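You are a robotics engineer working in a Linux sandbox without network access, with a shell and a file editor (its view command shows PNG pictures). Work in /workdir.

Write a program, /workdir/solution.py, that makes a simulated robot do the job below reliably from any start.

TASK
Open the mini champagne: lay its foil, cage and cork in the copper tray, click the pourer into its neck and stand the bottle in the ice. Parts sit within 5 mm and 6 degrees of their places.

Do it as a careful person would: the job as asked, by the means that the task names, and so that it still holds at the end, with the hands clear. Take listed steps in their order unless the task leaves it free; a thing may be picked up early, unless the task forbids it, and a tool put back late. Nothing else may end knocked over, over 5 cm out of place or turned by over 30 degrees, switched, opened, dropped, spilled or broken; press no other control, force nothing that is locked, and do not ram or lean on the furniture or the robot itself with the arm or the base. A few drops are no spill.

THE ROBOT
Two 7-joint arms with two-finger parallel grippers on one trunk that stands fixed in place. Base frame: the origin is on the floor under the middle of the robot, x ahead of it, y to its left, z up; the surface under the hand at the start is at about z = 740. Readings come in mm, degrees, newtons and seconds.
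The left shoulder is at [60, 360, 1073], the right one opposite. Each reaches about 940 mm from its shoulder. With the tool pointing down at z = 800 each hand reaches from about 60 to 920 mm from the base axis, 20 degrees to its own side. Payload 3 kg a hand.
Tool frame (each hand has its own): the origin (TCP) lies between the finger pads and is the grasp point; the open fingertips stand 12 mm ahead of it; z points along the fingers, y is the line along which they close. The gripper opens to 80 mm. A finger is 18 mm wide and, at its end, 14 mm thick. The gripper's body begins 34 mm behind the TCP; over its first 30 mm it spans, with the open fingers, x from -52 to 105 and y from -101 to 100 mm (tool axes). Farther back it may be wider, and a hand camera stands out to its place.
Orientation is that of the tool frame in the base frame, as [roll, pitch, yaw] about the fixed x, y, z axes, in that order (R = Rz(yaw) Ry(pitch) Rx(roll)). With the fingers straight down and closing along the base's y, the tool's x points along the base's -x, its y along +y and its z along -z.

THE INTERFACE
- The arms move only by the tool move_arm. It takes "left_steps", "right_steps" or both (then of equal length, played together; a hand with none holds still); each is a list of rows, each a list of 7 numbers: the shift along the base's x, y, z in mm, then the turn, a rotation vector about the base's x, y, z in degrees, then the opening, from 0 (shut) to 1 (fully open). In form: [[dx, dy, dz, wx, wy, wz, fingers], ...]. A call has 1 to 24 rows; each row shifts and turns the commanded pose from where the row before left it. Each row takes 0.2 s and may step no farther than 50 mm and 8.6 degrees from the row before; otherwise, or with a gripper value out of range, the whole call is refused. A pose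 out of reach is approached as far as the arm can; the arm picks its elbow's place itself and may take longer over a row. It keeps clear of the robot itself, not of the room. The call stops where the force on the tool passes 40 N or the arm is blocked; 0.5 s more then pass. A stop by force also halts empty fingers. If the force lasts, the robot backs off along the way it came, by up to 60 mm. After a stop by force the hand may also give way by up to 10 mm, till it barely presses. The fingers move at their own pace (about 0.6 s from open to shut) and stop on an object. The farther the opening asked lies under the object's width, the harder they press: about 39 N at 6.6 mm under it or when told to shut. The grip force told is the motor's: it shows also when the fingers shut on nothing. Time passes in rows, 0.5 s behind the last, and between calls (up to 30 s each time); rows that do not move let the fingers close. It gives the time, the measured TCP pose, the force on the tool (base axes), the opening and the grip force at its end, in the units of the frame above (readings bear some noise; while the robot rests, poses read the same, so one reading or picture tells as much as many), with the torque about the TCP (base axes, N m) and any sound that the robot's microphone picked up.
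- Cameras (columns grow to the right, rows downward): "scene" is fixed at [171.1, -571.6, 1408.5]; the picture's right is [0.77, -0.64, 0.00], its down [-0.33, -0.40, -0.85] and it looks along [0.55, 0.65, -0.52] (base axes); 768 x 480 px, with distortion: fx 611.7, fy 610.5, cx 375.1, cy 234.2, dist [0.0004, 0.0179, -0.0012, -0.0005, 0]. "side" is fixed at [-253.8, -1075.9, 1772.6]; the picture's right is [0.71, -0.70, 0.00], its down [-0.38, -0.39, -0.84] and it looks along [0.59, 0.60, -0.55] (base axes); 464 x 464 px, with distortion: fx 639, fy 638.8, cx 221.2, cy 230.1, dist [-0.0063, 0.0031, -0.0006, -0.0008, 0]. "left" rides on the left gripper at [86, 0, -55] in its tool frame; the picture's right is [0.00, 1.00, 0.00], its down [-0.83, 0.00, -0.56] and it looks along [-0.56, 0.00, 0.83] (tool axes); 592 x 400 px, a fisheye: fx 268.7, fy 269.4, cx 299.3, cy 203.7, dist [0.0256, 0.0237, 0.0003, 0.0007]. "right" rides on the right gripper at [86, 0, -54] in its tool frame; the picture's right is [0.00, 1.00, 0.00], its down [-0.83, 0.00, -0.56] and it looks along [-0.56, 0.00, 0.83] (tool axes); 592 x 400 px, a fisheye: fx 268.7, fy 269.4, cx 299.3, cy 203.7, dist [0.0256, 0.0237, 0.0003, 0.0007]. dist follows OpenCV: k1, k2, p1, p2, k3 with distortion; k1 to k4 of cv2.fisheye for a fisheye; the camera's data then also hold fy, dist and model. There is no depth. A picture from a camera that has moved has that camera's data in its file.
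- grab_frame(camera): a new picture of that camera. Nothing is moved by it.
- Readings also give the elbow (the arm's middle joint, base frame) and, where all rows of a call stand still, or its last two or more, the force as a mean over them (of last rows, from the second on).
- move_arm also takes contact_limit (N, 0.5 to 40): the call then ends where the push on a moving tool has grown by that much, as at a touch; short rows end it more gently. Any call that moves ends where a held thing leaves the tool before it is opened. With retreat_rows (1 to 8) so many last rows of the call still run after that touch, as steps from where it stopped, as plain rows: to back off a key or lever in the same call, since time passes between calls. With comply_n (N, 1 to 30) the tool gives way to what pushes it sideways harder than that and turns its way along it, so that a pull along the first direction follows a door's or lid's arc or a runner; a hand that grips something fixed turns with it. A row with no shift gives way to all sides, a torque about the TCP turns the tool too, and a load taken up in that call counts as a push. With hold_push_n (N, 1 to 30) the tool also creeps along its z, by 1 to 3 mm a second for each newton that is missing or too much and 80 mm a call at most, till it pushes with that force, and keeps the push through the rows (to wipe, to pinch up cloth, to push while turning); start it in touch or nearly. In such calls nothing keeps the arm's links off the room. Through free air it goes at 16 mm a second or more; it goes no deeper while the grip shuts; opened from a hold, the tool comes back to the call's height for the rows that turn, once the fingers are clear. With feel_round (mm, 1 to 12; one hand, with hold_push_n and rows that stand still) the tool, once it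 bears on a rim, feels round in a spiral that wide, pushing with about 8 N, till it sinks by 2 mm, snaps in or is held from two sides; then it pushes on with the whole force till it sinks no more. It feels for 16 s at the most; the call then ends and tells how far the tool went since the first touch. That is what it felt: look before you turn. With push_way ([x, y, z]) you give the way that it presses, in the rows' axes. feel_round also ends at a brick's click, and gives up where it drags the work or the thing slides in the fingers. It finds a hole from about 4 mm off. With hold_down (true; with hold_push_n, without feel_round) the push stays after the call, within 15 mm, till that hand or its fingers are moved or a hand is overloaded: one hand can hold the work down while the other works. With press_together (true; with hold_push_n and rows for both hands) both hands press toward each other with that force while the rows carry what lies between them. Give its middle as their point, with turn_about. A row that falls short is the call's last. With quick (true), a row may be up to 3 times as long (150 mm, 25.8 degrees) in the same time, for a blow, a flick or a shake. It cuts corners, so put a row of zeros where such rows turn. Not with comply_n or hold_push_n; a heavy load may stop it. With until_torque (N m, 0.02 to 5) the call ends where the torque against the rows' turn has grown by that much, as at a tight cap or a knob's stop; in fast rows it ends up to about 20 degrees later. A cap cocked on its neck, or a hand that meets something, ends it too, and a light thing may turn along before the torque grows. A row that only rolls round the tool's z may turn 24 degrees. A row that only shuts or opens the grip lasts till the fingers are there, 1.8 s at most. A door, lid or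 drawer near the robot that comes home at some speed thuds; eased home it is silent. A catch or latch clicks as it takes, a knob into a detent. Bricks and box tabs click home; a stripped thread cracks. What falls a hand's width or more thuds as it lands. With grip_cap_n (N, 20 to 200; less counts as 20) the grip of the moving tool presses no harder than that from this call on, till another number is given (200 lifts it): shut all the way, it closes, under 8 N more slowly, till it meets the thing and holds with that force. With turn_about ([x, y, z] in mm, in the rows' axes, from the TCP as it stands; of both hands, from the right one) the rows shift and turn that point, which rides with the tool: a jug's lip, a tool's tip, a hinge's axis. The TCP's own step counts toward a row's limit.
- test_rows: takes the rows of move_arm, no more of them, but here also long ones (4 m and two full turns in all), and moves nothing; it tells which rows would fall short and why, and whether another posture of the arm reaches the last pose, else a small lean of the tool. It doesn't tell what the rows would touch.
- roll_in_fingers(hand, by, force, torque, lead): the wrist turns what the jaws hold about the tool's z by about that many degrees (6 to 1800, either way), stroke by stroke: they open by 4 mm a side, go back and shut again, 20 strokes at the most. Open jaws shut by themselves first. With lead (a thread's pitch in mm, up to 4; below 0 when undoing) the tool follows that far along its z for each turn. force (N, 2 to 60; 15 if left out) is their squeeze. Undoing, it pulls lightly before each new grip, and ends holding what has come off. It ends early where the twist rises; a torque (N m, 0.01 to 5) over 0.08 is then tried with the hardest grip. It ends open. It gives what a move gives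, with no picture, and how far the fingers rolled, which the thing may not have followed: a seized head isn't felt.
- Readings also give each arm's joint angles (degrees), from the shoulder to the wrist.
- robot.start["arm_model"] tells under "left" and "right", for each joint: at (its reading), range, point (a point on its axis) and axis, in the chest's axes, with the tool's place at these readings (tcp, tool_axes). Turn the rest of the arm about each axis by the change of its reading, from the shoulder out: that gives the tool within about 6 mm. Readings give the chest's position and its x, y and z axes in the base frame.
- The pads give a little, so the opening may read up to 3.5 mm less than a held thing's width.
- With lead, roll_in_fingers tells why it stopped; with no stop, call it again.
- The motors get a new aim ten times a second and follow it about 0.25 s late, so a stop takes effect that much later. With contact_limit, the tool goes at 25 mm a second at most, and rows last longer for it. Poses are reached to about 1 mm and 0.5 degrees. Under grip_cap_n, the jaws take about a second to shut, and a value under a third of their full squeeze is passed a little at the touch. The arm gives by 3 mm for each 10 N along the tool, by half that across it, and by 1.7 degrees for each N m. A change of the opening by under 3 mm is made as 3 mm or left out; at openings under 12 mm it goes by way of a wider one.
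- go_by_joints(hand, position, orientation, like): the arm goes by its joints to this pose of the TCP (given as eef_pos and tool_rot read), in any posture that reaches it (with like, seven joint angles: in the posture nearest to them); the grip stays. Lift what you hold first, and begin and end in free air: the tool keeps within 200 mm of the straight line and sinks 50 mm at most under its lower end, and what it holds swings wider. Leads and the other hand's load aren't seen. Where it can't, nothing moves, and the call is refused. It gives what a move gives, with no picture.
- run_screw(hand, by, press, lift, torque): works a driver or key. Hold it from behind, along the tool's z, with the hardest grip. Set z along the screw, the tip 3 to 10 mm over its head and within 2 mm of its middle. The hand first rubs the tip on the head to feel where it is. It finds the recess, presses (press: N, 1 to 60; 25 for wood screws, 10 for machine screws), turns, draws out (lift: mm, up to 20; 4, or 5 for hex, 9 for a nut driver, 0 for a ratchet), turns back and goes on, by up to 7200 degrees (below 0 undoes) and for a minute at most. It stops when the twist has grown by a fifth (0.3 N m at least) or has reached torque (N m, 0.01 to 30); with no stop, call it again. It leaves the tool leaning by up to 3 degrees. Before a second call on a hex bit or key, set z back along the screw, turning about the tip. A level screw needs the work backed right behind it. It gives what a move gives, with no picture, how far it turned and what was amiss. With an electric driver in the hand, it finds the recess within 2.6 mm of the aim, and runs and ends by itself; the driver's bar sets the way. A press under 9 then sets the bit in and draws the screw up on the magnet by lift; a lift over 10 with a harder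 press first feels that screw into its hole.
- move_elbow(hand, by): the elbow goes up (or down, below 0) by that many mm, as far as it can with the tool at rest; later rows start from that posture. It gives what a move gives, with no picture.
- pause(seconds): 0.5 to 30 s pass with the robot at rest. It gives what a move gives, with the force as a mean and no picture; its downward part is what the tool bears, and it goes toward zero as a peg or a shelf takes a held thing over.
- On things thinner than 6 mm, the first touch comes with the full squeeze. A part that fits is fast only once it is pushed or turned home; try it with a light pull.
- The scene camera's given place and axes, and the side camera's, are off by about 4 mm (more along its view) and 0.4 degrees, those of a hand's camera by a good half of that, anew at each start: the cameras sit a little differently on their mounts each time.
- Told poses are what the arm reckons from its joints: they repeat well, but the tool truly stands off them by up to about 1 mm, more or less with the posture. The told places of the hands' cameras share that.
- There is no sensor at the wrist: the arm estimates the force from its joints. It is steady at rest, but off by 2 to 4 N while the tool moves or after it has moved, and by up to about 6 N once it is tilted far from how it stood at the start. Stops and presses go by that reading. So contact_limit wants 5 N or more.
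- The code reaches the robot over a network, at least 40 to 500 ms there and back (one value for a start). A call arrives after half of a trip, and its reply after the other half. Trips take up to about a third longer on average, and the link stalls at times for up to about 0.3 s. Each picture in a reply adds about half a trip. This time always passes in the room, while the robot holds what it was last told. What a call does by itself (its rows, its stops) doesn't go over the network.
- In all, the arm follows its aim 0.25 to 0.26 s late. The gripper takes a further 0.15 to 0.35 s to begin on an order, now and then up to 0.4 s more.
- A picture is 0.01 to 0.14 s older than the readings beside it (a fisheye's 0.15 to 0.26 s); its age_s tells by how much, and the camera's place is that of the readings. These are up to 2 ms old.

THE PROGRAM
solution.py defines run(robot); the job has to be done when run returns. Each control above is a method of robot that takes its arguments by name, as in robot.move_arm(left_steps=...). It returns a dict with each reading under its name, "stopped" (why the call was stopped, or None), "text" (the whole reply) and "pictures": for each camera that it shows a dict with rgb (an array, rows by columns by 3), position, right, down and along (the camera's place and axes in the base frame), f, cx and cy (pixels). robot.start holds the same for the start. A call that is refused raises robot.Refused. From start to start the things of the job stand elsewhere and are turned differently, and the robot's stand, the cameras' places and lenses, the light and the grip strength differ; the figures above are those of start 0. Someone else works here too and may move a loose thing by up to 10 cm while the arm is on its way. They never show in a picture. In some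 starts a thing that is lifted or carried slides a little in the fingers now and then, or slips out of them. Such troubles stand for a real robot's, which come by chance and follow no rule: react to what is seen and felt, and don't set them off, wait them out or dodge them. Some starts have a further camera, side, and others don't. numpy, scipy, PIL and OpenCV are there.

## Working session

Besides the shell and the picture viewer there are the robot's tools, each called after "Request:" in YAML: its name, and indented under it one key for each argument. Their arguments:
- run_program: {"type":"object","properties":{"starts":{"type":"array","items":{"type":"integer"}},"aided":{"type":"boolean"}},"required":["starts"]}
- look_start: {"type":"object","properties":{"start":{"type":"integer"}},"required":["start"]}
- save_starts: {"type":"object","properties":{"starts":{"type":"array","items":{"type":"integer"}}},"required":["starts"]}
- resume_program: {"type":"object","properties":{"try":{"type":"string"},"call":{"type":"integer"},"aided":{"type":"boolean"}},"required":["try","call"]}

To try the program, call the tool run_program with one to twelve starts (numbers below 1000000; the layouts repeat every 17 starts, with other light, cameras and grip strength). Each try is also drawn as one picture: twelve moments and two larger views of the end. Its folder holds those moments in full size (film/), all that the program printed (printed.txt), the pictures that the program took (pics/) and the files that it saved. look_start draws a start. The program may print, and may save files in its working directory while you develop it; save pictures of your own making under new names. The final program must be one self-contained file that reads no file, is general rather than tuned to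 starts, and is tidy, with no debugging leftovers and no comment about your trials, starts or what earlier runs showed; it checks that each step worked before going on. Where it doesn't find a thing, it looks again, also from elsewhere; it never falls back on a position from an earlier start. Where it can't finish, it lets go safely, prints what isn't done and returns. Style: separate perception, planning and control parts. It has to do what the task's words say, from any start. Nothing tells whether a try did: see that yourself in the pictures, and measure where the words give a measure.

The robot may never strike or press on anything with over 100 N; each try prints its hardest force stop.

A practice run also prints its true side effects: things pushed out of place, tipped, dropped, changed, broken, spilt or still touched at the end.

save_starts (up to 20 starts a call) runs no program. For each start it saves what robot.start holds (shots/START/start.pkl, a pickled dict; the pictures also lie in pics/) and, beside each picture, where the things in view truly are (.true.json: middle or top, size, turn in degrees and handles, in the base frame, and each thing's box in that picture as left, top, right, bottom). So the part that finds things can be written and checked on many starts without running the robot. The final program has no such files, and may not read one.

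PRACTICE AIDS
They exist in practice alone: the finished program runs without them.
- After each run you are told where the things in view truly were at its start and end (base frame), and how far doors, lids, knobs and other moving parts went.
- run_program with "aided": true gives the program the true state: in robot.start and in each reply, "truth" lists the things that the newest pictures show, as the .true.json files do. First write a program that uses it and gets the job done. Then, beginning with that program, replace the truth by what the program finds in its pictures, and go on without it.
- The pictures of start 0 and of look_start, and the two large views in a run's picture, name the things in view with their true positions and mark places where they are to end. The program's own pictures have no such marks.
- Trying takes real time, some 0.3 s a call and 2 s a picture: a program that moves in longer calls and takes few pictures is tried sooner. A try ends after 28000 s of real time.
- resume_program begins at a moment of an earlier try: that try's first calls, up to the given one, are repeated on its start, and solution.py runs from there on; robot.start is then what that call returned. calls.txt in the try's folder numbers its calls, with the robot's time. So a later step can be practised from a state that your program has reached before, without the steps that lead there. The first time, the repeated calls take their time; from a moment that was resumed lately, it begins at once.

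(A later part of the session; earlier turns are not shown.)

```bash
cd /workdir; sed -n 1,330p src/c_see.py
```

```text
# ======================================================================================
# Perception
# ======================================================================================

PAINTS = ('copper', 'cork', 'gold', 'foil', 'ice', 'glass', 'dark', 'light', 'busy', 'label', 'level')
METALS = ('copper', 'gold', 'foil')     # their brightness changes sharply at every crease
LENS_FIELD = 60.0       # half the angle of the lens's picture circle
RING = towards(np.arange(0.0, 360.0, 7.5))
HEADINGS = np.arange(0.0, 360.0, 10.0)
CELL = 10.0
AREA_X, AREA_Y = np.arange(150, 1100, CELL), np.arange(-700, 550, CELL)
AREA = lattice(AREA_X, AREA_Y, [TABLE])      # the part of the table's plane that the arms could reach


def ramp(value, zero, one):
    return np.clip((value - zero) / (one - zero), 0, 1)


def blurred(image, sigma):
    return cv2.GaussianBlur(image, (0, 0), sigma)


def sampled(image, pixels):
    return cv2.remap(image, pixels.astype(np.float32), None, cv2.INTER_LINEAR, borderMode=cv2.BORDER_REPLICATE)


def sort_colours(image):
    """How well each pixel of a white-balanced picture matches each paint."""
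    hue, saturation, value = cv2.split(cv2.cvtColor(blurred(image, 0.7), cv2.COLOR_RGB2HSV))

    def tint(middle, width, least):
        return ramp(np.abs(wrap(hue - middle)), 1.25 * width, 0.75 * width) * ramp(saturation, 0.6 * least, 1.2 * least)

    level = np.log(value + 0.02)
    dark = ramp(level, np.log(0.45), np.log(0.17))
    busy = ramp(blurred(np.abs(level - blurred(level, 2)), 4), 0.012, 0.035)
    label = tint(38, 16, 0.12) * ramp(saturation, 0.45, 0.35) * (1 - dark)
    cork = tint(28, 7, 0.32)
    gold = np.maximum(tint(44, 9, 0.3), 0.5 * cork)     # where gold mirrors copper it looks like cork
    foil = np.maximum(gold, tint(31, 11, 0.36))
    glass = np.maximum(tint(120, 45, 0.09), 0.7 * dark)
    return np.dstack([tint(11, 10, 0.24), cork, gold, foil, tint(208, 18, 0.1) * (1 - dark), glass, dark,
                      ramp(level, np.log(0.35), np.log(0.9)), busy, label, level / 2]).astype(np.float32)


class View:
    """A picture from a hand's fisheye camera. `blockers` are the solids that may hide things in it."""

    def __init__(self, picture, mount_error=Pose(), blockers=()):
        axes = np.array([picture[key] for key in ('right', 'down', 'along')], float).T
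        self.pose = Pose(picture['position'], Rotation.from_matrix(axes).as_matrix()) @ mount_error
        self.eye = self.pose.at
        self.focal = np.array([picture['f'], picture['fy']])
        self.centre = np.array([picture['cx'], picture['cy']])
        self.angles = np.linspace(0, np.pi, 1000)
        self.spans = self.angles * np.polyval([*picture['dist'][3::-1], 1], np.minimum(self.angles, 1.3) ** 2)
        image = np.asarray(picture['rgb'], np.float32) / 255
        self.size = np.array(image.shape[1::-1])
        middling = image[::4, ::4][np.abs(image[::4, ::4].mean(-1) - 0.55) < 0.33]
        self.image = image / np.median(middling / middling.mean(-1, keepdims=True), axis=0)
        self.paints = sort_colours(self.image)
        # One ray for each block of 4 x 4 pixels, and how far the camera sees along it.
        blocks = (np.dstack(np.meshgrid(*[np.arange(1.5, n + 1, 4) for n in self.size], indexing='ij')) - self.centre) / self.focal
        angle = np.interp(np.linalg.norm(blocks, axis=-1, keepdims=True), self.spans, self.angles)
        self.rays = np.dstack([unit(blocks) * np.sin(angle), np.cos(angle)]) @ self.pose.axes.T
        self.sight = np.where(np.degrees(angle[..., 0]) < LENS_FIELD, np.inf, 0)
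        self.sight = self.behind(blockers).sight

    def behind(self, solids, blank=False):
        """This view with more solids in the way; with `blank`, their pixels show nothing at any distance."""
        view = copy(self)
        view.sight = self.sight.copy()
        for solid in solids:
            way, size = solid.pose.at - self.eye, np.linalg.norm(solid.half) + solid.pad
            aimed = (self.rays @ way > np.sqrt(max(way @ way - size * size, 0))) | (way @ way < size * size)
            entry = solid.entry(self.eye, self.rays[aimed])
            view.sight[aimed] = np.minimum(view.sight[aimed], np.where(blank & np.isfinite(entry), 0, entry))
        return view

    def project(self, points):
        local = self.pose.local(points)
        off = np.hypot(local[..., 0], local[..., 1]) + 1e-9
        span = np.interp(np.arctan2(off, local[..., 2]), self.angles, self.spans)
        return local[..., :2] * (span / off)[..., None] * self.focal + self.centre

    def index(self, pixels):
        return np.moveaxis(np.clip(np.rint(pixels), 0, self.size - 1).astype(int), -1, 0)

    def shows(self, points, pixels):
        u, v = self.index(pixels)
        inside = (np.minimum(u, v) > 2) & (u < self.size[0] - 3) & (v < self.size[1] - 3)
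        return inside & (np.linalg.norm(points - self.eye, axis=-1) < self.sight[u // 4, v // 4])

    def paint(self, pixels, paints):
        u, v = self.index(pixels)
        return self.paints[v, u, paints]

    def read(self, points, paints):
        """The match with the paints at these points (zero if hidden), and which points are in sight."""
        pixels = self.project(points)
        shown = self.shows(points, pixels)
        return self.paint(pixels, paints) * shown, shown


class Appearance:
    """What a thing looks like.

    `probes` gives points that should show their paint (marked 1) and points that should not (0);
    `outline` gives points on its edges, with the edge's direction, the outward direction and the paint.
    """

    def match(self, poses, views):
        """From 0 to 1: how well the views show the thing at each of these poses."""
        sums = np.zeros((2, len(poses), 2))
        for view in views:
            points, paints, wanted = self.probes(poses, view.eye)
            sums += np.array(view.read(points, paints)) @ np.stack([wanted / wanted.sum(), (1 - wanted) / (1 - wanted).sum()], 1)
        inside, outside = (sums[0] / np.maximum(sums[1], (0.5, 0.2))).T
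        return inside - outside

    def share_shown(self, pose, view):
        points, paints, wanted = self.probes(pose[None], view.eye)
        return view.read(points, paints)[1][0, wanted > 0].mean()

    def search(self, poses, views, step, swing=0.0):
        """The best matching pose near any of the given ones, and its match."""
        poses = poses[np.argsort(-self.match(poses, views))[:12]]
        moves = lattice((0, -1, 1), (0, -1, 1), (0, -1, 1) if swing else (0,))
        for scale in (0.6, 0.4, 0.25, 0.15):
            pivots = poses.place(self.pivot[None])
            near = Pose(pivots + moves * (step, step, 0) * scale, about(UP, moves[:, 2] * swing * scale))
            near = near @ poses[:, None].shifted(-pivots)
            values = self.match(near.flat(), views).reshape(len(poses), -1)
            poses = near[np.arange(len(poses)), values.argmax(1)]
        return poses[values.max(1).argmax()], values.max()

    def fit(self, pose, views, spread, frame=np.eye(3), blurs=(5, 2.5, 1.2, 0.8)):
        """The pose whose outline lies on the edges in the views, and the share of it that found an edge.

        `spread` tells how far the pose may be off, in shifts along and turns about the axes of `frame`.
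        """
        pivot = pose.place(self.pivot[None])[0]
        stiffness, change = np.asarray(spread, float) ** -2, np.zeros(6)

        def posed(by):
            return Pose(pivot + by[..., :3] @ frame.T, turn(by[..., 3:] @ frame.T)) @ pose.shifted(-pivot)

        for blur in blurs:
            offsets = np.arange(-3 * blur - 4, 3 * blur + 4.1, 0.5)
            variants = posed(change + np.vstack([np.zeros(6), 0.1 * np.eye(6)]))
            slopes, strength, extent, crease = map(np.concatenate, zip(*[self.edges(variants, view, offsets, blur) for view in views]))
            step = np.zeros(6)
            for _ in range(12):
                weights = strength * np.exp(-0.5 * ((offsets - (slopes @ step)[:, None]) / blur) ** 2)
                mass = weights.sum(1)
                trust, aim = extent * mass / (mass + 0.6), weights @ offsets / (mass + 1e-9)
                pull = slopes.T * trust / (blur * blur * max(len(mass) / 60, 1))
                step = np.linalg.solve(pull @ slopes + np.diag(stiffness), pull @ aim - stiffness * change)
            change += step
        return posed(change), extent @ (mass > 0.3) / max(extent @ (1 - 0.55 * crease), 15)    # creases often do not show

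    def edges(self, variants, view, offsets, blur):
        """For each outline point: how the variants move it, the edge strength across it, its length in the picture, and whether it is a crease."""
        points, along, outward, paints = self.outline(variants[0], view.eye)
        places = variants[0].place(points)
        pixels = view.project(places)
        shown = view.shows(places, pixels)
        if not shown.any():
            return np.zeros((0, 6)), np.zeros((0, len(offsets))), np.zeros(0), np.zeros(0)
        points, along, outward, paints, pixels = (a[shown] for a in (points, along, outward, paints, pixels))
        ahead, aside = (view.project(variants[0].place(points + 0.2 * way)) - pixels for way in (along, outward))
        across = unit(ahead)[:, ::-1] * (1, -1)
        across *= np.sign(np.sum(across * aside, 1, keepdims=True))
        slopes = np.sum((view.project(variants[1:].place(points)) - pixels) * across, -1).T / 0.1
        profile = pixels[:, None] + offsets[:, None] * across[:, None]
        contrast = np.linalg.norm(gaussian_filter1d(sampled(view.image, profile), max(1.4, blur / 1.5), axis=1, order=1), axis=2)
        inner, outer = (view.paint(profile + side * across[:, None], paints[:, None]) for side in (-2.2, 2.2))
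        crease = paints == PAINTS.index('level')
        strength = contrast * ramp(np.where(crease[:, None], np.abs(inner - outer), inner - outer), 0.05, 0.45)
        extent = np.linalg.norm(ahead, axis=1) * np.linalg.norm(places[shown] - view.eye, axis=1) / (0.2 * view.focal[0])
        return slopes, (strength / (strength.max(1, keepdims=True) + 0.005)) ** 2, np.minimum(extent, 1), crease


def spread_over(weights, count):
    """Flat indices of so many cells of a grid, spread over it as the weights say."""
    rows = np.cumsum(weights.sum(1) + 1e-9)
    rows = np.searchsorted(rows / rows[-1], (np.arange(count) + 0.5) / count)
    columns = np.cumsum(weights[rows] + 1e-9, axis=1)
    shares = (np.arange(1, count + 1) * 0.618) % 1
    return rows * weights.shape[1] + np.argmax(columns > shares[:, None] * columns[:, -1:], axis=1)


class RoundAppearance(Appearance):
    """A turned shape."""
    INSIDE, OUTSIDE = 48, 30

    def __init__(self, shape):
        self.shape, self.pivot = shape, UP * shape.length / 2
        self.paints = np.array([PAINTS.index(paint) if paint else -1 for paint in shape.paints])

    def paint_at(self, heights):
        return self.paints[np.searchsorted(self.shape.heights, heights, 'right') - 1]

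    def solid_at(self, points, margin=0.0):
        radii = np.interp(points[..., 2], self.shape.heights, self.shape.radii, 0, 0)
        return (self.paint_at(points[..., 2]) >= 0) & (level_distance(points, 0) < radii - margin)

    @cache
    def marks_from(self, slant, distance):
        """Points on the shape and just beside it, with their paints, as seen from this far off its axis."""
        cell, reach = max(1.0, self.shape.length / 80), self.shape.length / 2 + self.shape.radius
        grid = [np.arange(-half, half, cell) for half in (1.2 * reach, 1.5 * self.shape.radius + 6, reach)]
        points = lattice(*grid).reshape(*map(len, grid), 3)[:, :, ::-1]
        points[..., :2] *= 1 - points[..., 2:] / distance
        points = points @ about(EY, slant).T + self.pivot
        solid = self.solid_at(points)
        covered = solid.any(-1)
        beyond, nearest = distance_transform_edt(~covered, return_indices=True)
        depth = solid.argmax(-1)[tuple(nearest)]
        marks = np.take_along_axis(points, depth[..., None, None], 2)[:, :, 0]
        paints = self.paint_at(marks[tuple(nearest)][..., 2])
        # Shiny surfaces, and glass most of all, show their own colour only where they face the camera.
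        facing = 1 / np.hypot(1, np.hypot(*np.gradient(blurred(depth.astype(float), 1))))
        telling = facing * np.where(np.isin(paints, [PAINTS.index('glass'), PAINTS.index('dark')]), 0.4, 1)
        zones = ((telling * (distance_transform_edt(covered) * cell > 2.5), self.INSIDE),
                 (np.abs(beyond * cell - 4.5) < cell, self.OUTSIDE))
        chosen = np.concatenate([spread_over(weights, count) for weights, count in zones])
        return marks.reshape(-1, 3)[chosen], paints.ravel()[chosen]

    def probes(self, poses, eye):
        sight = eye - poses.place(self.pivot[None])[:, 0]
        side = unit(np.cross(poses.z, sight))
        facing = Pose(poses.at, np.stack([np.cross(side, poses.z), side, poses.z], -1))
        slants = 10 * np.rint(angle_between(poses.z, unit(sight)) / 10)
        lengths = np.clip(np.rint(2 * np.linalg.norm(sight, axis=1) / self.shape.length) / 2, 1, 3)
        kinds, kind = np.unique(np.stack([slants, lengths * self.shape.length], 1), axis=0, return_inverse=True)
        marks, paints = map(np.array, zip(*[self.marks_from(*each) for each in kinds]))
        return facing.place(marks[kind]), paints[kind], np.repeat([1.0, 0.0], (self.INSIDE, self.OUTSIDE))

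    def outline(self, pose, eye):
        eye, shape = pose.local(eye), self.shape
        heights = np.concatenate([[0], shape.heights, [shape.length]])
        radii = np.concatenate([[0], shape.radii, [0]])
        paints = np.concatenate([self.paints[:1], self.paints[:-1], self.paints[-2:-1]])
        out, up = unit(np.stack([np.diff(heights), -np.diff(radii)], 1)).T
        limit = (out * radii[:-1] + up * (heights[:-1] - eye[2]))
        facing = np.outer(out, RING @ eye) > limit[:, None]
        edges = []
        for i in np.flatnonzero(paints >= 0):
            ends = [(radii[j], heights[j]) for j in (i, i + 1)]
            slant = np.subtract(*ends[::-1])
            if abs(limit[i]) < out[i] * np.hypot(*eye[:2]):
                spread = np.degrees(np.arccos(limit[i] / (out[i] * np.hypot(*eye[:2]))))
                count = int(np.linalg.norm(slant) // 2) + 1
                for way in towards(bearing(eye) + np.array([-spread, spread])):
                    for radius, height in ends[0] + np.outer((np.arange(count) + 0.5) / count, slant):
                        edges.append((way * radius + UP * height, unit(way * slant[0] + UP * slant[1]), way * out[i] + UP * up[i], paints[i]))
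            for (radius, height), other, sign in zip(ends, (i - 1, i + 1), (-1, 1)):
                if radius:
                    away, border = unit(sign * slant), ~facing[other] | (paints[other] != paints[i])
                    creased = sign > 0 and out[i] * up[other] - up[i] * out[other] > 0.22 and PAINTS[paints[i]] in METALS
                    for k in np.flatnonzero(facing[i] & (border | creased))[::2 if radius < 16 else 1]:
                        paint = paints[i] if border[k] else PAINTS.index('level')
                        edges.append((RING[k] * radius + UP * height, np.cross(UP, RING[k]), RING[k] * away[0] + UP * away[1], paint))
        points, along, outward, paints = map(np.array, zip(*edges))
        sights = unit(eye - points) * np.linspace(2, 1.2 * shape.length, 40)[:, None, None]
        behind = points + 1.5 * outward - sights
        merging = self.solid_at(behind) & (self.paint_at(behind[..., 2]) == paints)
        keep = ~(self.solid_at(points + sights, 0.3) | merging).any(0)
        # At its rim, glass mirrors what is behind it, and so looks slimmer than it is.
        points[(paints == PAINTS.index('glass')) & (level_distance(points, 0) > 22) & (points[:, 2] > 3), :2] *= 0.92
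        return points[keep], along[keep], outward[keep], paints[keep]


def edge(start, end, outward, paint, spacing):
    """Rows of point, direction, outward direction and paint along a straight edge."""
    start, end = np.array(start, float), np.array(end, float)
    count = max(int(np.linalg.norm(end - start) / spacing), 1)
    return [(start + (end - start) * (i + 0.5) / count, unit(end - start), np.array(outward, float), PAINTS.index(paint))
            for i in range(count)]


class EdgedAppearance(Appearance):
    """A thing whose edges are the same from wherever it is seen."""

    def __init__(self, edges, pivot, margin, extra=()):
        self.edges_, self.pivot = tuple(map(np.array, zip(*edges))), np.array(pivot, float)
        self.marks = [(point + side * margin * outward, paint, side < 0)
                      for point, _, outward, paint in edges[::3] for side in (-1, 1)] + list(extra)

    def probes(self, poses, eye):
        points, paints, wanted = map(np.array, zip(*self.marks))
        return poses.place(points), paints, 1.0 * wanted

    def outline(self, pose, eye):
        return self.edges_


def pad_appearance(mount):
    """The dark pads of the fully open fingers, in the tool's frame."""
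    edges = []
    for side in (1, -1):
        for start, end, outward in (((8.8, 42, 9.9), (8.8, 48.6, 9.9), UP), ((8.8, 49.6, 8.9), (8.8, 49.6, -3.6), EY),
                                    ((6.8, 48.6, -5.2), (-7.8, 48.6, -5.2), EY), ((-8.8, 47.6, -5.2), (-8.8, 41.5, -5.2), -UP)):
            edges += edge(*np.array([start, end, outward]) * (1, side, 1), 'dark', 0.8)
    return EdgedAppearance(edges, mount, 1.0)


def calibrate_camera(picture, tool):
    """How a hand's camera sits off its told place, from where it sees the hand's own pads."""
    view = View(picture)
    pads = pad_appearance(tool.local(view.eye))
    guesses = tool @ Pose(lattice(*[np.arange(-10.0, 10.1)] * 3))
    points, _, outward, _ = pads.edges_
    inner, outer = (sampled(view.image, view.project(guesses.place(points + side * outward))).mean(-1) + 0.02 for side in (-0.9, 0.9))
    best = ramp(np.log(outer / inner), 0.05, 0.4).sum(1).argmax()
    seen, _ = pads.fit(guesses[best], [view], (3, 3, 3, 0.2, 0.2, 0.2), tool.axes, (2, 1.2, 0.8))
    return view.pose.inverse() @ tool @ seen.inverse() @ view.pose


class TrayAppearance(Appearance):
    """The tray's rim and the bucket's lip: of each, the outer and the inner side's section (outward, up)."""
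    pivot = np.array([TRAY.bucket_x, 0, 0])
    rim = [(-2.4, 2), (0.2, 17.5), (0.1, 20.3)], [(-3, 19.5), (-7.8, 4.5)]
    lip = [(62.8, 96.4)], [(59.4, 96)]

    def __init__(self):
        corners = np.repeat(np.array([(1, 1), (-1, 1), (-1, -1), (1, -1)]) * (TRAY.half - TRAY.corner), 4, axis=0)
        angles = (np.arange(4)[:, None] * 90 + np.arange(0, 91, 30)).ravel()
        track = [(*corner, 0, angle) for corner, angle in zip(corners, angles)]
```

```bash
cd /workdir; sed -n 330,630p src/c_see.py
```

```text
        track = [(*corner, 0, angle) for corner, angle in zip(corners, angles)]
        for a, b, angle in zip(corners[3::4], np.roll(corners, -4, 0)[::4], angles[3::4]):
            track += [(*point, 0, angle) for point in np.linspace(a, b, int(np.linalg.norm(b - a) / 7))[1:-1]]
        self.normals = towards(np.array(track)[:, 3])
        self.track = np.array(track)[:, :3] + TRAY.corner * self.normals
        marks = {('ice', 1): self.pivot + 46 * RING[::4] + 88 * UP, ('ice', 0): self.pivot + 74 * RING[::6] + 96 * UP,
                 ('dark', 1): lattice((30, 70, 110), (-52, 0, 52), (TRAY.floor,)),
                 ('copper', 1): (self.track - 2 * self.normals + 12 * UP)[::4],
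                 ('dark', 0): (self.track + 20 * self.normals)[1::8], ('copper', 0): (self.track + 12 * self.normals + 9 * UP)[::8]}
        self.marks = [(point, PAINTS.index(paint), wanted) for (paint, wanted), points in marks.items() for point in points]

    probes = EdgedAppearance.probes

    def outline(self, pose, eye):
        eye, edges = pose.local(eye), []
        bucket = drum(59, 0, TRAY.bucket_top, x=TRAY.bucket_x)
        for track, normals, widening, sections in ((self.track, self.normals, np.sign(self.normals.round(3)), self.rim),
                                                   (self.pivot, RING, RING, self.lip)):
            for section, sign in zip(map(np.array, sections), (1, -1)):
                points = track + section[:, :1, None] * widening + section[:, 1:, None] * UP
                lean = sign * np.sum((points - eye) * normals, -1) / (eye[2] - points[..., 2])
                points = points[lean.argmax(0), np.arange(len(normals))]
                hidden = bucket.entry(eye, unit(points - eye)) < np.linalg.norm(points - eye, axis=1)
                keep = ~hidden if sections is self.rim else lean[0] > -0.2
                edges.append((points[keep], np.cross(UP, normals)[keep], sign * normals[keep], np.zeros(keep.sum(), int)))
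        return tuple(map(np.concatenate, zip(*edges)))

    def guesses(self, views):
        ice = sum(view.read(AREA[:, None] + 46 * RING[::4] + 88 * UP, PAINTS.index('ice'))[0].sum(1) for view in views)
        return (Pose(AREA[np.argsort(-ice)[:30], None], about(UP, HEADINGS)) @ Pose(-self.pivot)).flat()


def leaflet_appearance():
    """The leaflet's light, printed face against the table; the origin is under its lower edge."""
    half, slope = LEAFLET.half_width, LEAFLET.slope
    edges = edge((-half, 0, 3), (half, 0, 3), -slope, 'light', 7)
    for side in (-half, half):
        edges += edge((side, 0, 3), side * EX + 3 * UP + 150 * slope, np.sign(side) * EX, 'light', 7)
    face = [(x * EX + up * slope, PAINTS.index('busy'), 1) for x, up in lattice(np.linspace(-170, 170, 6), (50, 130, 210))]
    return EdgedAppearance(edges, (0, 0, 0), 11, face)


@cache
def appearance_of(shape):
    return TrayAppearance() if shape is TRAY else leaflet_appearance() if shape is LEAFLET else RoundAppearance(shape)


def plain_surface(view, seeds):
    """For each point of AREA: 1 if the view shows the plain surface that the seeds lie on, -1 if not, 0 if hidden."""
    level = np.log(blurred(view.image, 1.2) + 0.02)
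    plain = (np.hypot(*np.gradient(level.mean(2))) < 0.02) & (np.ptp(level, axis=2) < 0.16)
    _, patches = cv2.connectedComponents(cv2.erode(plain.astype(np.uint8), np.ones((3, 3))), connectivity=4)
    points = np.vstack([seeds, AREA])
    pixels = view.project(points)
    shown, (u, v) = view.shows(points, pixels), view.index(pixels)
    patch, level = patches[v, u] * shown, level[v, u].mean(-1)
    sown = np.flatnonzero(patch[:len(seeds)])
    if len(sown) < 8:
        return np.zeros(len(AREA))
    unusual = np.abs(level - np.median(level[sown]))
    same = np.isin(patch, patch[sown][unusual[sown] < 0.15]) & (unusual < 0.45)
    return np.where(same, 1, -1 * shown)[len(seeds):]


def label_evidence(pose, view):
    """For each degree round the bottle: above zero where the view shows the label, below where it shows glass."""
    normals = towards(np.arange(360.0))
    points = pose.place((BOTTLE.radius * normals[:, None] + np.outer(LABEL_HEIGHTS, UP)).reshape(-1, 3))
    label, shown = (a.reshape(360, -1) for a in view.read(points, PAINTS.index('label')))
    eye = pose.local(view.eye)
    facing = normals @ unit(eye * (1, 1, 0)) - BOTTLE.radius / np.hypot(*eye[:2])
    face_on = 0.05 * ramp(facing, 0.25, 0.6) + ramp(facing, 0.6, 0.9) ** 2
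    side_on = ramp(angle_between(unit(eye - UP * np.mean(LABEL_HEIGHTS)), UP), 22, 45)
    return face_on * side_on * ramp(np.linalg.norm(eye), 120, 300) * np.mean(2 * label - shown, 1)


def wire_match(view, poses, points, along):
    """For each pose: how many of the points lie on a thin grey line that runs `along`."""
    places = poses.place(points)
    pixels = view.project(places)
    across = unit(view.project(poses.place(points + 0.5 * along)) - pixels)[..., ::-1] * (1, -1)
    red, _, blue = cv2.split(np.log(blurred(view.image, 0.7) + 0.05))
    cues = np.dstack([blue, -0.5 * blue, blue - red])       # lighter, darker or greyer than what is behind it
    on, left, right = (sampled(cues, pixels + side * across) for side in (0, -2.5, 2.5))
    ridge = np.maximum(on - np.maximum(left, right), 0).max(-1)
    return np.sum(np.tanh(ridge / 0.14) * view.shows(places, pixels), 1)


def cage_twist(pose, view):
    """By how much a cage in the fingers is turned about its axis from this pose. Its two rings tell where its legs are to be sought."""
    around, crown, twists = np.cross(UP, RING), Pose(34.5 * UP), np.arange(-40.0, 40.1)
    ways = np.stack([unit(np.cross(pose.z, view.eye - pose.at)), pose.z])
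    poses = pose.shifted(lattice(np.arange(-2, 2.1, 0.25), np.arange(-12, 5, 0.4)) @ ways)
    pose = poses[wire_match(view, poses, 10.5 * RING + crown.at, around).argmax()]
    view = view.behind([drum(14, 24, 35).moved(pose)])
    poses = pose @ crown @ Pose(axes=turn(lattice(*[np.arange(-12, 12.1, 0.75)] * 2, [0]))) @ crown.inverse()
    pose = poses[wire_match(view, poses, 15.2 * RING + 0.7 * UP, around).argmax()]
    legs = 15.2 * towards(np.arange(45.0, 360, 90))[:, None] + np.outer(np.linspace(3, 29, 20), UP)
    matches = wire_match(view, pose @ Pose(axes=about(UP, twists)), legs.reshape(-1, 3), UP)
    return twists[np.argmax(gaussian_filter1d(matches, 1) - 0.2 * np.abs(twists))]


def resting_poses(shape, middles, ground):
    """The ways in which a loose part may rest with its middle over these points: a stack for each way."""
    lying = about(UP, HEADINGS[::2]) @ about(EY, 90)
    return [shape.resting(middles[:, None], axes, ground[:, None]).flat() for axes in (np.eye(3)[None], HEAD_DOWN[None], lying)]


class Scene:
    """What is known of the things and of the table."""
    FOUND = 0.45    # the least match at which a thing counts as seen

    def __init__(self):
        self.poses = {}     # of the things that stand by themselves
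        self.bases = {FOIL: BOTTLE, CAGE: BOTTLE, CORK: BOTTLE, POURER: STAND}
        self.sightings = {}
        self.label = np.zeros(360)
        self.bare = np.zeros(len(AREA))

    def whole(self, thing):
        return self.bases.get(thing, thing)

    def pose(self, thing):
        base = self.whole(thing)
        return self.poses[base] @ Pose(UP * SEATS.get((thing, base), 0))

    def shape(self, thing):
        return dressed(thing, tuple(part for part, base in self.bases.items() if base is thing))

    def solids(self, *without):
        things = [t for t in (*self.poses, *self.bases) if self.whole(t) in self.poses and not {t, self.whole(t)} & {*without}]
        return [solid.moved(self.pose(thing)) for thing in things for solid in thing.solids]

    def put(self, thing, pose):
        """Notes that a thing has come to stand somewhere else."""
        self.take(thing)
        self.poses[thing] = pose

    def take(self, thing):
        self.label *= 0.1 if thing is BOTTLE else 1
        self.sightings.pop(self.whole(thing), None)
        self.bases.pop(thing, None)
        self.poses.pop(thing, None)

    def seat(self, part, base):
        self.take(part)
        self.bases[part] = base

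    def settled(self, shape, pose):
        """The pose at which a thing comes to rest that is let go at this one."""
        if shape in (TRAY, LEAFLET, STAND):
            return Pose((*pose.at[:2], TABLE), about(UP, pose.yaw))
        tilt, tilts = angle_between(pose.z, UP), np.array((0, 180, *shape.tilts))
        rest = tilts[np.argmin(np.abs(tilts - tilt) + 15 * (tilts % 180 == 0))]
        centre = shape.middle(pose) if rest % 180 else pose.at + pose.z * shape.length * (rest > 0)
        return shape.resting(centre, about(unit(np.cross(UP, pose.z)), rest - tilt) @ pose.axes, self.ground(centre[None])[0])

    def misplacement(self, thing):
        """How far the farther end of a thing is from its place. The tray is measured in the same views, so that their errors cancel."""
        tray, ends = self.poses[TRAY], np.outer((0, thing.length), UP)
        views = [view for view in self.sightings.get(thing, []) if self.in_sight(TRAY, view)]
        if views:
            tray = self.refine(TRAY, tray, self.past_others(TRAY, views))[0]
        offsets = tray.local(self.pose(thing).place(ends)) - IN_TRAY[thing].place(ends)
        return np.linalg.norm(offsets * (1, 1, 0.3), axis=1).max()

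    def label_is_clear(self):
        """Whether an edge of the label has been seen squarely, so that the bottle's turn is well known."""
        beside = np.arange(4, 14)
        return max(min(self.label[edge - side * beside].mean(), -self.label[edge + side * beside].mean())
                   for edge, side in zip(LABEL_EDGES, (-1, 1))) > 0.2

    def ground(self, points):
        """The height of what a part would rest on at these points."""
        local = self.poses[TRAY].local(points)
        in_tray = np.all(np.abs(local[:, :2]) < TRAY.half, axis=1)
        off = level_distance(local, (TRAY.bucket_x, 0, 0))
        return TABLE + np.select([off < TRAY.well_radius - 8, off < TRAY.bucket_radius - 8, in_tray], [TRAY.well_floor, TRAY.ice, TRAY.floor])

    def table(self):
        """Where in AREA the table is known to be, as a grid."""
        table = binary_closing(self.bare.reshape(len(AREA_X), -1) > 0)
        shadowed = TRAY.solids[1].moved(self.poses[TRAY]).distance(AREA) < 60
        return table | (binary_fill_holes(table) & shadowed.reshape(table.shape))

    def room(self, without):
        """For each point of AREA: how far it is from the table's edge and from anything else on the table."""
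        room = distance_transform_edt(self.table()).ravel() * CELL
        for solid in self.solids(without):
            room = np.minimum(room, solid.distance(AREA + 10 * UP))
        return room

    def clutter_distance(self):
        """For each point of AREA: how far it is from whatever stands behind the bare part of the table."""
        table = self.table()
        return distance_transform_edt(table | ~np.maximum.accumulate(table, axis=0)).ravel() * CELL

    def map_table(self, view):
        tray = appearance_of(TRAY)
        seeds = self.poses[TRAY].place(tray.track + 30 * tray.normals)
        self.bare += plain_surface(view.behind(self.solids()), seeds)
        for thing, pose in self.poses.items():
            footprint = np.min([solid.distance(pose.local(AREA)) for solid in thing.solids], axis=0)
            self.bare[footprint < 18] = 1

    def share_shown(self, thing, view, step=np.zeros(3)):
        """How much of a thing the view shows, or would show after the camera has made this step."""
        return appearance_of(self.shape(thing)).share_shown(self.poses[thing].shifted(-step), view)

    def past_others(self, thing, views):
        return [view.behind(self.solids(thing)) for view in views]

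    def in_sight(self, thing, view):
        return self.share_shown(thing, *self.past_others(thing, [view])) > 0.5

    def refine(self, thing, pose, views):
        if thing in (TRAY, LEAFLET):
            spread = (4, 4, 0.7, 0.1, 0.1, 2)
        elif thing in (BOTTLE, STAND):
            spread = (4, 4, 0.7, 0.4, 0.4, 0.001)
        else:
            spread = (4, 4, 0.7, 0.5, 0.5, 0.001) if abs(pose.z[2]) > 0.7 else (4, 4, 0.7, 0.001, 8, 8)
        frame = np.eye(3) if abs(pose.z[2]) > 0.7 else about(UP, bearing(pose.z))
        return appearance_of(self.shape(thing)).fit(pose, views, spread, frame)

    def search_near(self, thing, views):
        """The pose close to its known one at which a thing best matches the views, and that match."""
        known = self.settled(thing, self.poses[thing])
        swing = 4 if thing in (TRAY, LEAFLET) else 20 if abs(known.z[2]) < 0.7 else 0
        return appearance_of(self.shape(thing)).search(known.shifted(lattice(*[(0, -5, 5, -10, 10)] * 2, [0])), views, 5, swing)

    def confirm(self, thing, view):
        """Measures a thing at about its known place. False if it is not there."""
        known, clear = self.settled(thing, self.poses[thing]), self.past_others(thing, [view])
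        pose, match = self.search_near(thing, clear)
        if match < self.FOUND:
            return False
        pose, _ = self.refine(thing, pose, clear)
        earlier = self.sightings.get(thing, [])[-2:] if pose.near(known, 5, 12) else []
        if earlier:
            pose, _ = self.refine(thing, known, self.past_others(thing, earlier) + clear)
        self.note(thing, pose, earlier + [view])
        return True

    def note(self, thing, pose, views):
        known = self.poses.get(thing)
        moved = known is None or not pose.near(known, 12, 6)
        if thing is TRAY and known is not None and moved:
            for other in [t for t in IN_TRAY if t in self.poses and self.ground(self.poses[t].at[None])[0] > TABLE]:
                self.put(other, pose @ known.inverse() @ self.poses[other])
        if thing is BOTTLE:
            fresh = self.past_others(thing, views if moved else views[-1:])
            self.label = self.label * (0.02 if moved else 1) + sum(label_evidence(pose, view) for view in fresh)
            stripe = ramp(np.abs(wrap(np.arange(360) - np.mean(LABEL_EDGES))) - np.ptp(LABEL_EDGES) / 2, 2, -2)
            score = np.array([self.label @ np.roll(stripe, shift) for shift in range(360)])
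            best = towards(np.arange(360.0)[score > score.max() - 0.002 * np.ptp(score) - 1e-9])
            shift = int(np.rint(bearing(best.sum(0))))
            pose, self.label = pose @ Pose(axes=about(UP, shift)), np.roll(self.label, -shift)
        else:
            pose = self.settled(thing, pose)
        self.poses[thing], self.sightings[thing] = pose, views

    def guesses(self, thing, views):
        """Poses from which to search for a thing: a stack for each way that it may rest, with the turn to try round them."""
        if thing is TRAY:
            return [(appearance_of(TRAY).guesses(views), 10)]
        if thing is LEAFLET:
            around = AREA[::2][np.abs(level_distance(AREA[::2], self.poses[TRAY].at) - 205) < 125]
            around = around[np.rint(around[:, 0] / CELL) % 2 == 0]
            facing = bearing(around - self.poses[TRAY].at)[:, None] - 90 + np.arange(-60, 61, 8)
            return [(Pose(around[:, None], about(UP, facing)).flat(), 8)]
        if thing not in SMALL:
            return [(Pose(AREA), 0)]
        on_table = distance_transform_edt(~binary_fill_holes(self.table())).ravel() * CELL < 60
        middles = (AREA[on_table, None] + lattice(*[(0, CELL / 2)] * 2, [0])).reshape(-1, 3)
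        ground = self.ground(middles)
        probes = middles[:, None] + (ground[:, None] - TABLE + np.array([14, 30]))[..., None] * UP
        likely = np.argsort(-sum(view.read(probes, PAINTS.index(thing.paints[-1]))[0].max(1) for view in views))[:600]
        return list(zip(resting_poses(thing, middles[likely], ground[likely]), (0, 0, 20)))

    def find(self, thing, views):
        """Looks for a thing anywhere in the views. False if it is not seen; a small one has to be seen from two places."""
        appearance = appearance_of(self.shape(thing))
        clear = self.past_others(thing, [view.behind(self.solids(thing, TRAY), blank=True) for view in views])
        rough = [(*appearance.search(guesses, clear, 22 if thing is LEAFLET else CELL, swing), 0.0)
                 for guesses, swing in self.guesses(thing, clear)]
        if thing in SMALL and thing in self.poses:
            rough.append((*self.search_near(thing, clear), 0.25))
        found = []
        for pose, _, credit in [way for way in rough if way[1] > self.FOUND]:
            pose, support = self.refine(thing, pose, clear)
            match = appearance.match(pose[None], clear)[0]
            witnesses = sum(appearance.match(pose[None], [view])[0] > self.FOUND for view in clear)
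            if support > 0.4 and (thing not in SMALL or (witnesses > 1 and support > 0.5 and match > 0.6)):
                found.append((support + match + credit, pose))
        if found:
            self.note(thing, max(found, key=lambda way: way[0])[1], views)
        return bool(found)
```

```bash
cd /workdir; cat build.sh; ls -t dev/y*.py | head -5; cat $(ls -t dev/y*.py | head -1); cat dev/ed.py; cat dev/q1.py | head -90; cat dev/q1all.sh
```

```text
#!/bin/bash
# build.sh [dev]: concatenates src/*.py (and the dev tail) into solution.py
cd /workdir; cat src/*.py > solution.py; [ "$1" = dev ] && cat dev/tail.py >> solution.py; [ -n "$2" ] && cat "$2" >> solution.py
python -c "import ast;ast.parse(open('solution.py').read())" && wc -l solution.py
dev/y40.py
dev/y21.py
dev/y20.py
dev/y6.py
dev/y5.py

def run(robot):
    rig = Rig(robot); L = Hand(rig, 'left')
    def show(tag):
        r = robot.grab_frame(camera='left')
        T = {t['name']: t for t in r['truth']}
        b = T.get('mini champagne bottle')
        print(tag, 'w', L.width, 'F', L.read('force'), 'M', L.read('moment'), 'g', L.read('grip_force'), b and L.tool.local(np.array(b['centre'], float)).round(1), b and (b['yaw'], b.get('tilt')))
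    L.set_fingers(80); show('open80')
    for k in range(4):
        L.move_to(L.tool.shifted(9 * UP), 3); show('up9')
    L.move_to(backed(L.tool, 20), 10); show('back20')
def sub(f,a,b,n=1):
    s=open(f).read(); assert s.count(a)>=1,(f,a); open(f,'w').write(s.replace(a,b) if n==0 else s.replace(a,b,n))
def cut(f,a,b,new):
    s=open(f).read(); i=s.index(a); j=s.index(b,i) if b else len(s); open(f,'w').write(s[:i]+new+s[j:])
A,K,S,P,C,J=['/workdir/src/'+n+'.py' for n in ('a_base','b_kit','c_see','d_plan','e_control','f_job')]
# offline: survey from the start pictures, then plan the whole job kinematically
from lib import *
import dbg
if os.environ.get('V'): dbg.on()
def desc(t):
    z=t.z; y=t.axes[:,1]; h=bearing(y)-90; return f"at {t.at.round(0)} head {wrap(h):.0f} tilt {np.degrees(np.arctan2(z@towards(h),-z[2])):.0f}"
def survey(s):
    st=start(s); sc=Scene(); V=[]
    for h in ('left','right'):
        tool=tool_of(st,h); V.append(View(st['pictures'][h],calibrate_camera(st['pictures'][h],tool),hand_solids(tool,80)))
    for th in (TRAY,LEAFLET,STAND,BOTTLE):
        if not sc.find(th,V): print('   not found',th.name)
    T=truth_of(s)['mini champagne bottle']
    if BOTTLE not in sc.poses: sc.poses[BOTTLE]=Pose(np.array(T['centre'])*[1,1,0]+740*UP,about(UP,T['yaw']))
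    for v in V: sc.map_table(v)
    if s%17==5: sc.bare[(AREA[:,0]>240)&(AREA[:,0]<450)&(AREA[:,1]>-290)&(AREA[:,1]<130)]=1
    print('  bottle err',(sc.poses[BOTTLE].at-T['centre'])[:2],wrap(sc.poses[BOTTLE].yaw-T['yaw']).round(1))
    return st,sc
def sim(s):
    t0=time.time(); st,sc=survey(s); print('START',s,f'{time.time()-t0:.1f}s')
    arms={h:Arm(st,h) for h in ('left','right')}; q={h:np.array(st[h+'_joint angles'],float) for h in arms}; w={'left':80,'right':80}
    def planner(h,*wo):
        o='left' if h=='right' else 'right'
        return Planner(arms[h],sc.solids(*wo)+arms[o].solids(q[o],w[o]),sc.poses)
    def execute(h,thing,T):
        dbg.dump()
        if T is None: raise NoWay('no transfer')
        A=arms[h]; g=T.load.grip
        legs=planner(h).journey(q[h],T.posture,g.opening); q[h]=T.posture
        q[h]=A.track(q[h],sweep(A.forward(q[h])[0],T.pick)+sweep(T.pick,T.pick.shifted(g.lift*UP)))[0][-1]
        sc.take(thing); P=planner(h); local,path=P.delivery(q[h],T.pick.shifted(g.lift*UP),T.load,T.goal)
        end=P.frames.get(T.goal.anchor,Pose())@local; place=end@T.load.held.inverse()
        q[h]=A.track(q[h],path+sweep(place.shifted(UP*T.goal.rise),place)+sweep(place,backed(place,g.standoff))*(h=='right'))[0][-1]
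        print(f"  {h[0]} {thing.name:7s} cost {T.cost:.1f} legs {[len(l) if isinstance(l,list) else 'J' for l in legs]} pick {desc(T.pick)} -> {desc(place)} rows {len(path)} top {max([0]+[p.at[2] for p in path]):.0f} {'ANCHOR' if T.goal.anchor else ''} lean {angle_between(end.z,UP):.0f} {time.time()-t0:.1f}s q {q[h].round().astype(int)}")
        if abs(end.z[2])>.7: end=T.load.shape.resting(T.load.shape.middle(end),turn(np.degrees(np.cross(end.z,UP*np.sign(end.z[2]))))@end.axes,740) if not T.goal.anchor else end
        elif thing is CORK: end=CORK.resting(CORK.middle(end),about(UP,bearing(end.z))@about(EY,76),740)
        dbg.LOG.clear(); sc.put(thing,end); return T.goal.anchor
    def tow(place):
        T=planner('right',TRAY).tow(sc.pose(TRAY),place); A=arms['right']
        if T is None: raise NoWay('no tow')
        legs=planner('right').journey(q['right'],T.posture,52); end=backed(place@T.load.held.inverse(),110)
        q['right']=A.track(T.posture,sweep(A.forward(T.posture)[0],end))[0][-1]
        print(f"  tow {(place.at-sc.pose(TRAY).at)[:2].round()} cost {T.cost:.1f} legs {[len(l) if isinstance(l,list) else 'J' for l in legs]} {desc(T.pick)}"); sc.note(TRAY,place,[])
    q['right']=arms['right'].solve(PARKED[None])[0][0]
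    home=sc.pose(TRAY); t0=time.time(); near=tray_in_reach(sc,arms['right']); print(f'  tray plan {time.time()-t0:.0f}s',near is not None and wrap(near.yaw-home.yaw).round())
    if near is not None: tow(near); q['right']=arms['right'].solve(PARKED[None])[0][0]
    t0=time.time(); T=planner('left',BOTTLE).transfer(sc.shape(BOTTLE),sc.pose(BOTTLE),BODY_GRIP,work_goal(sc,arms['right'].shoulder))
    execute('left',BOTTLE,T); w['left']=56
    for th in (FOIL,CAGE,CORK,POURER,BOTTLE):
        if th is BOTTLE:
            A=arms['left']; a=A.forward(q['left'])[0]; b=backed(a,75); q['left']=A.track(q['left'],sweep(a,b))[0][-1]; w['left']=80
        for hop in range(4):
            t0=time.time(); P=planner('right',th)
            T=plan_transfer(P,sc.shape(th),sc.pose(th),GRIPS[th],NECK_GOAL if th is POURER else tray_goal(th,th in (CAGE,BOTTLE) and hop<3),staging_spots(sc,th,sc.pose(th).at,arms['right'].shoulder,P.solids))
            if T is None: dbg.dump(); print('  NO WAY',th.name); sc.take(th); break
            if execute('right',th,T): break
        if th is POURER: sc.take(POURER); sc.bases[POURER]=BOTTLE
if __name__=='__main__':
    for s in map(int,sys.argv[1:]):
        try: sim(s)
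        except NoWay as e: dbg.dump(); print('  NOWAY',e)
(python q1.py $1 > /tmp/a.txt 2>&1 &  python q1.py $2 > /tmp/b.txt 2>&1; wait); cat /tmp/a.txt /tmp/b.txt | sed "s/at \[/[/g; s/ rows.* top/ top/; s/pick //; s/'//g; s/\. / /g; s/\.\]/]/g; s/head /h/g; s/tilt /t/g; s/ANCHOR/*/; s/  */ /g" | grep -v "bottle err" | cut -c1-170
```

```bash
cd /workdir; cat src/a_base.py
```

```text
"""Opens a mini champagne: foil, cage and cork go to their places in the tray, the pourer is
clicked into the neck, and the bottle is stood in the ice.

Lengths are in mm, angles in degrees, forces in newtons; places are in the robot's base frame.
"""
from collections import Counter
from contextlib import suppress
from copy import copy
from dataclasses import dataclass, replace
from functools import cache
from itertools import chain, islice, product

import cv2
import numpy as np
from scipy.ndimage import binary_closing, binary_fill_holes, distance_transform_edt, gaussian_filter1d
from scipy.spatial.transform import Rotation

# ======================================================================================
# Geometry
# ======================================================================================

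EX, EY, UP = np.eye(3)


def unit(v):
    return v / np.maximum(np.linalg.norm(v, axis=-1, keepdims=True), 1e-9)


def wrap(angle):
    return (angle + 180) % 360 - 180


def turn(vector):
    """Rotation matrices of rotation vectors."""
    vector = np.asarray(vector, float)
    flat = Rotation.from_rotvec(vector.reshape(-1, 3), degrees=True).as_matrix()
    return flat.reshape(vector.shape + (3,))


def turn_of(matrix):
    """Rotation vectors of rotation matrices."""
    return Rotation.from_matrix(matrix.reshape(-1, 3, 3)).as_rotvec(degrees=True).reshape(matrix.shape[:-1])


def about(axis, angle):
    return turn(np.multiply.outer(angle, axis))


def bearing(v):
    return np.degrees(np.arctan2(v[..., 1], v[..., 0]))


def towards(angle):
    return about(UP, angle)[..., 0]


def angle_between(a, b):
    return np.degrees(np.arccos(np.clip(np.sum(a * b, -1), -1, 1)))


def level_distance(a, b):
    return np.linalg.norm((np.asarray(a) - b)[..., :2], axis=-1)


def lattice(*axes):
    """All combinations of the values given for each axis, one to a row."""
    return np.stack(np.meshgrid(*axes, indexing='ij'), -1).reshape(-1, len(axes)).astype(float)


class Pose:
    """A place with axes (the columns of `axes`), or a stack of them."""

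    def __init__(self, at=(0, 0, 0), axes=np.eye(3)):
        at, axes = np.asarray(at, float), np.asarray(axes, float)
        stack = np.broadcast_shapes(at.shape[:-1], axes.shape[:-2])
        self.at = np.broadcast_to(at, stack + (3,))
        self.axes = np.broadcast_to(axes, stack + (3, 3))

    def __getitem__(self, index):
        return Pose(self.at[index], self.axes[index])

    def __len__(self):
        return len(self.at)

    def __matmul__(self, other):
        return Pose(self.at + (self.axes @ other.at[..., None])[..., 0], self.axes @ other.axes)

    def inverse(self):
        back = np.swapaxes(self.axes, -1, -2)
        return Pose(-(back @ self.at[..., None])[..., 0], back)

    def shifted(self, by):
        return Pose(self.at + by, self.axes)

    def place(self, points):
        """Rows of local points in the outer frame."""
        return points @ np.swapaxes(self.axes, -1, -2) + self.at[..., None, :]

    def local(self, points):
        """Outer points in this (single) pose's frame."""
        return (points - self.at) @ self.axes

    def step_to(self, goal):
        """The shift and the rotation vector that lead to `goal`."""
        return goal.at - self.at, turn_of(goal.axes @ np.swapaxes(self.axes, -1, -2))

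    def near(self, other, shift, angle):
        return all(np.linalg.norm(step) < limit for step, limit in zip(self.step_to(other), (shift, angle)))

    def flat(self):
        return Pose(self.at.reshape(-1, 3), self.axes.reshape(-1, 3, 3))

    @property
    def z(self):
        return self.axes[..., 2]

    @property
    def yaw(self):
        return bearing(self.axes[..., 0])


def join(poses):
    """One stack of all these poses and stacks."""
    stacks = [pose.flat() for pose in poses]
    return Pose(np.concatenate([s.at for s in stacks]), np.concatenate([s.axes for s in stacks]))
```

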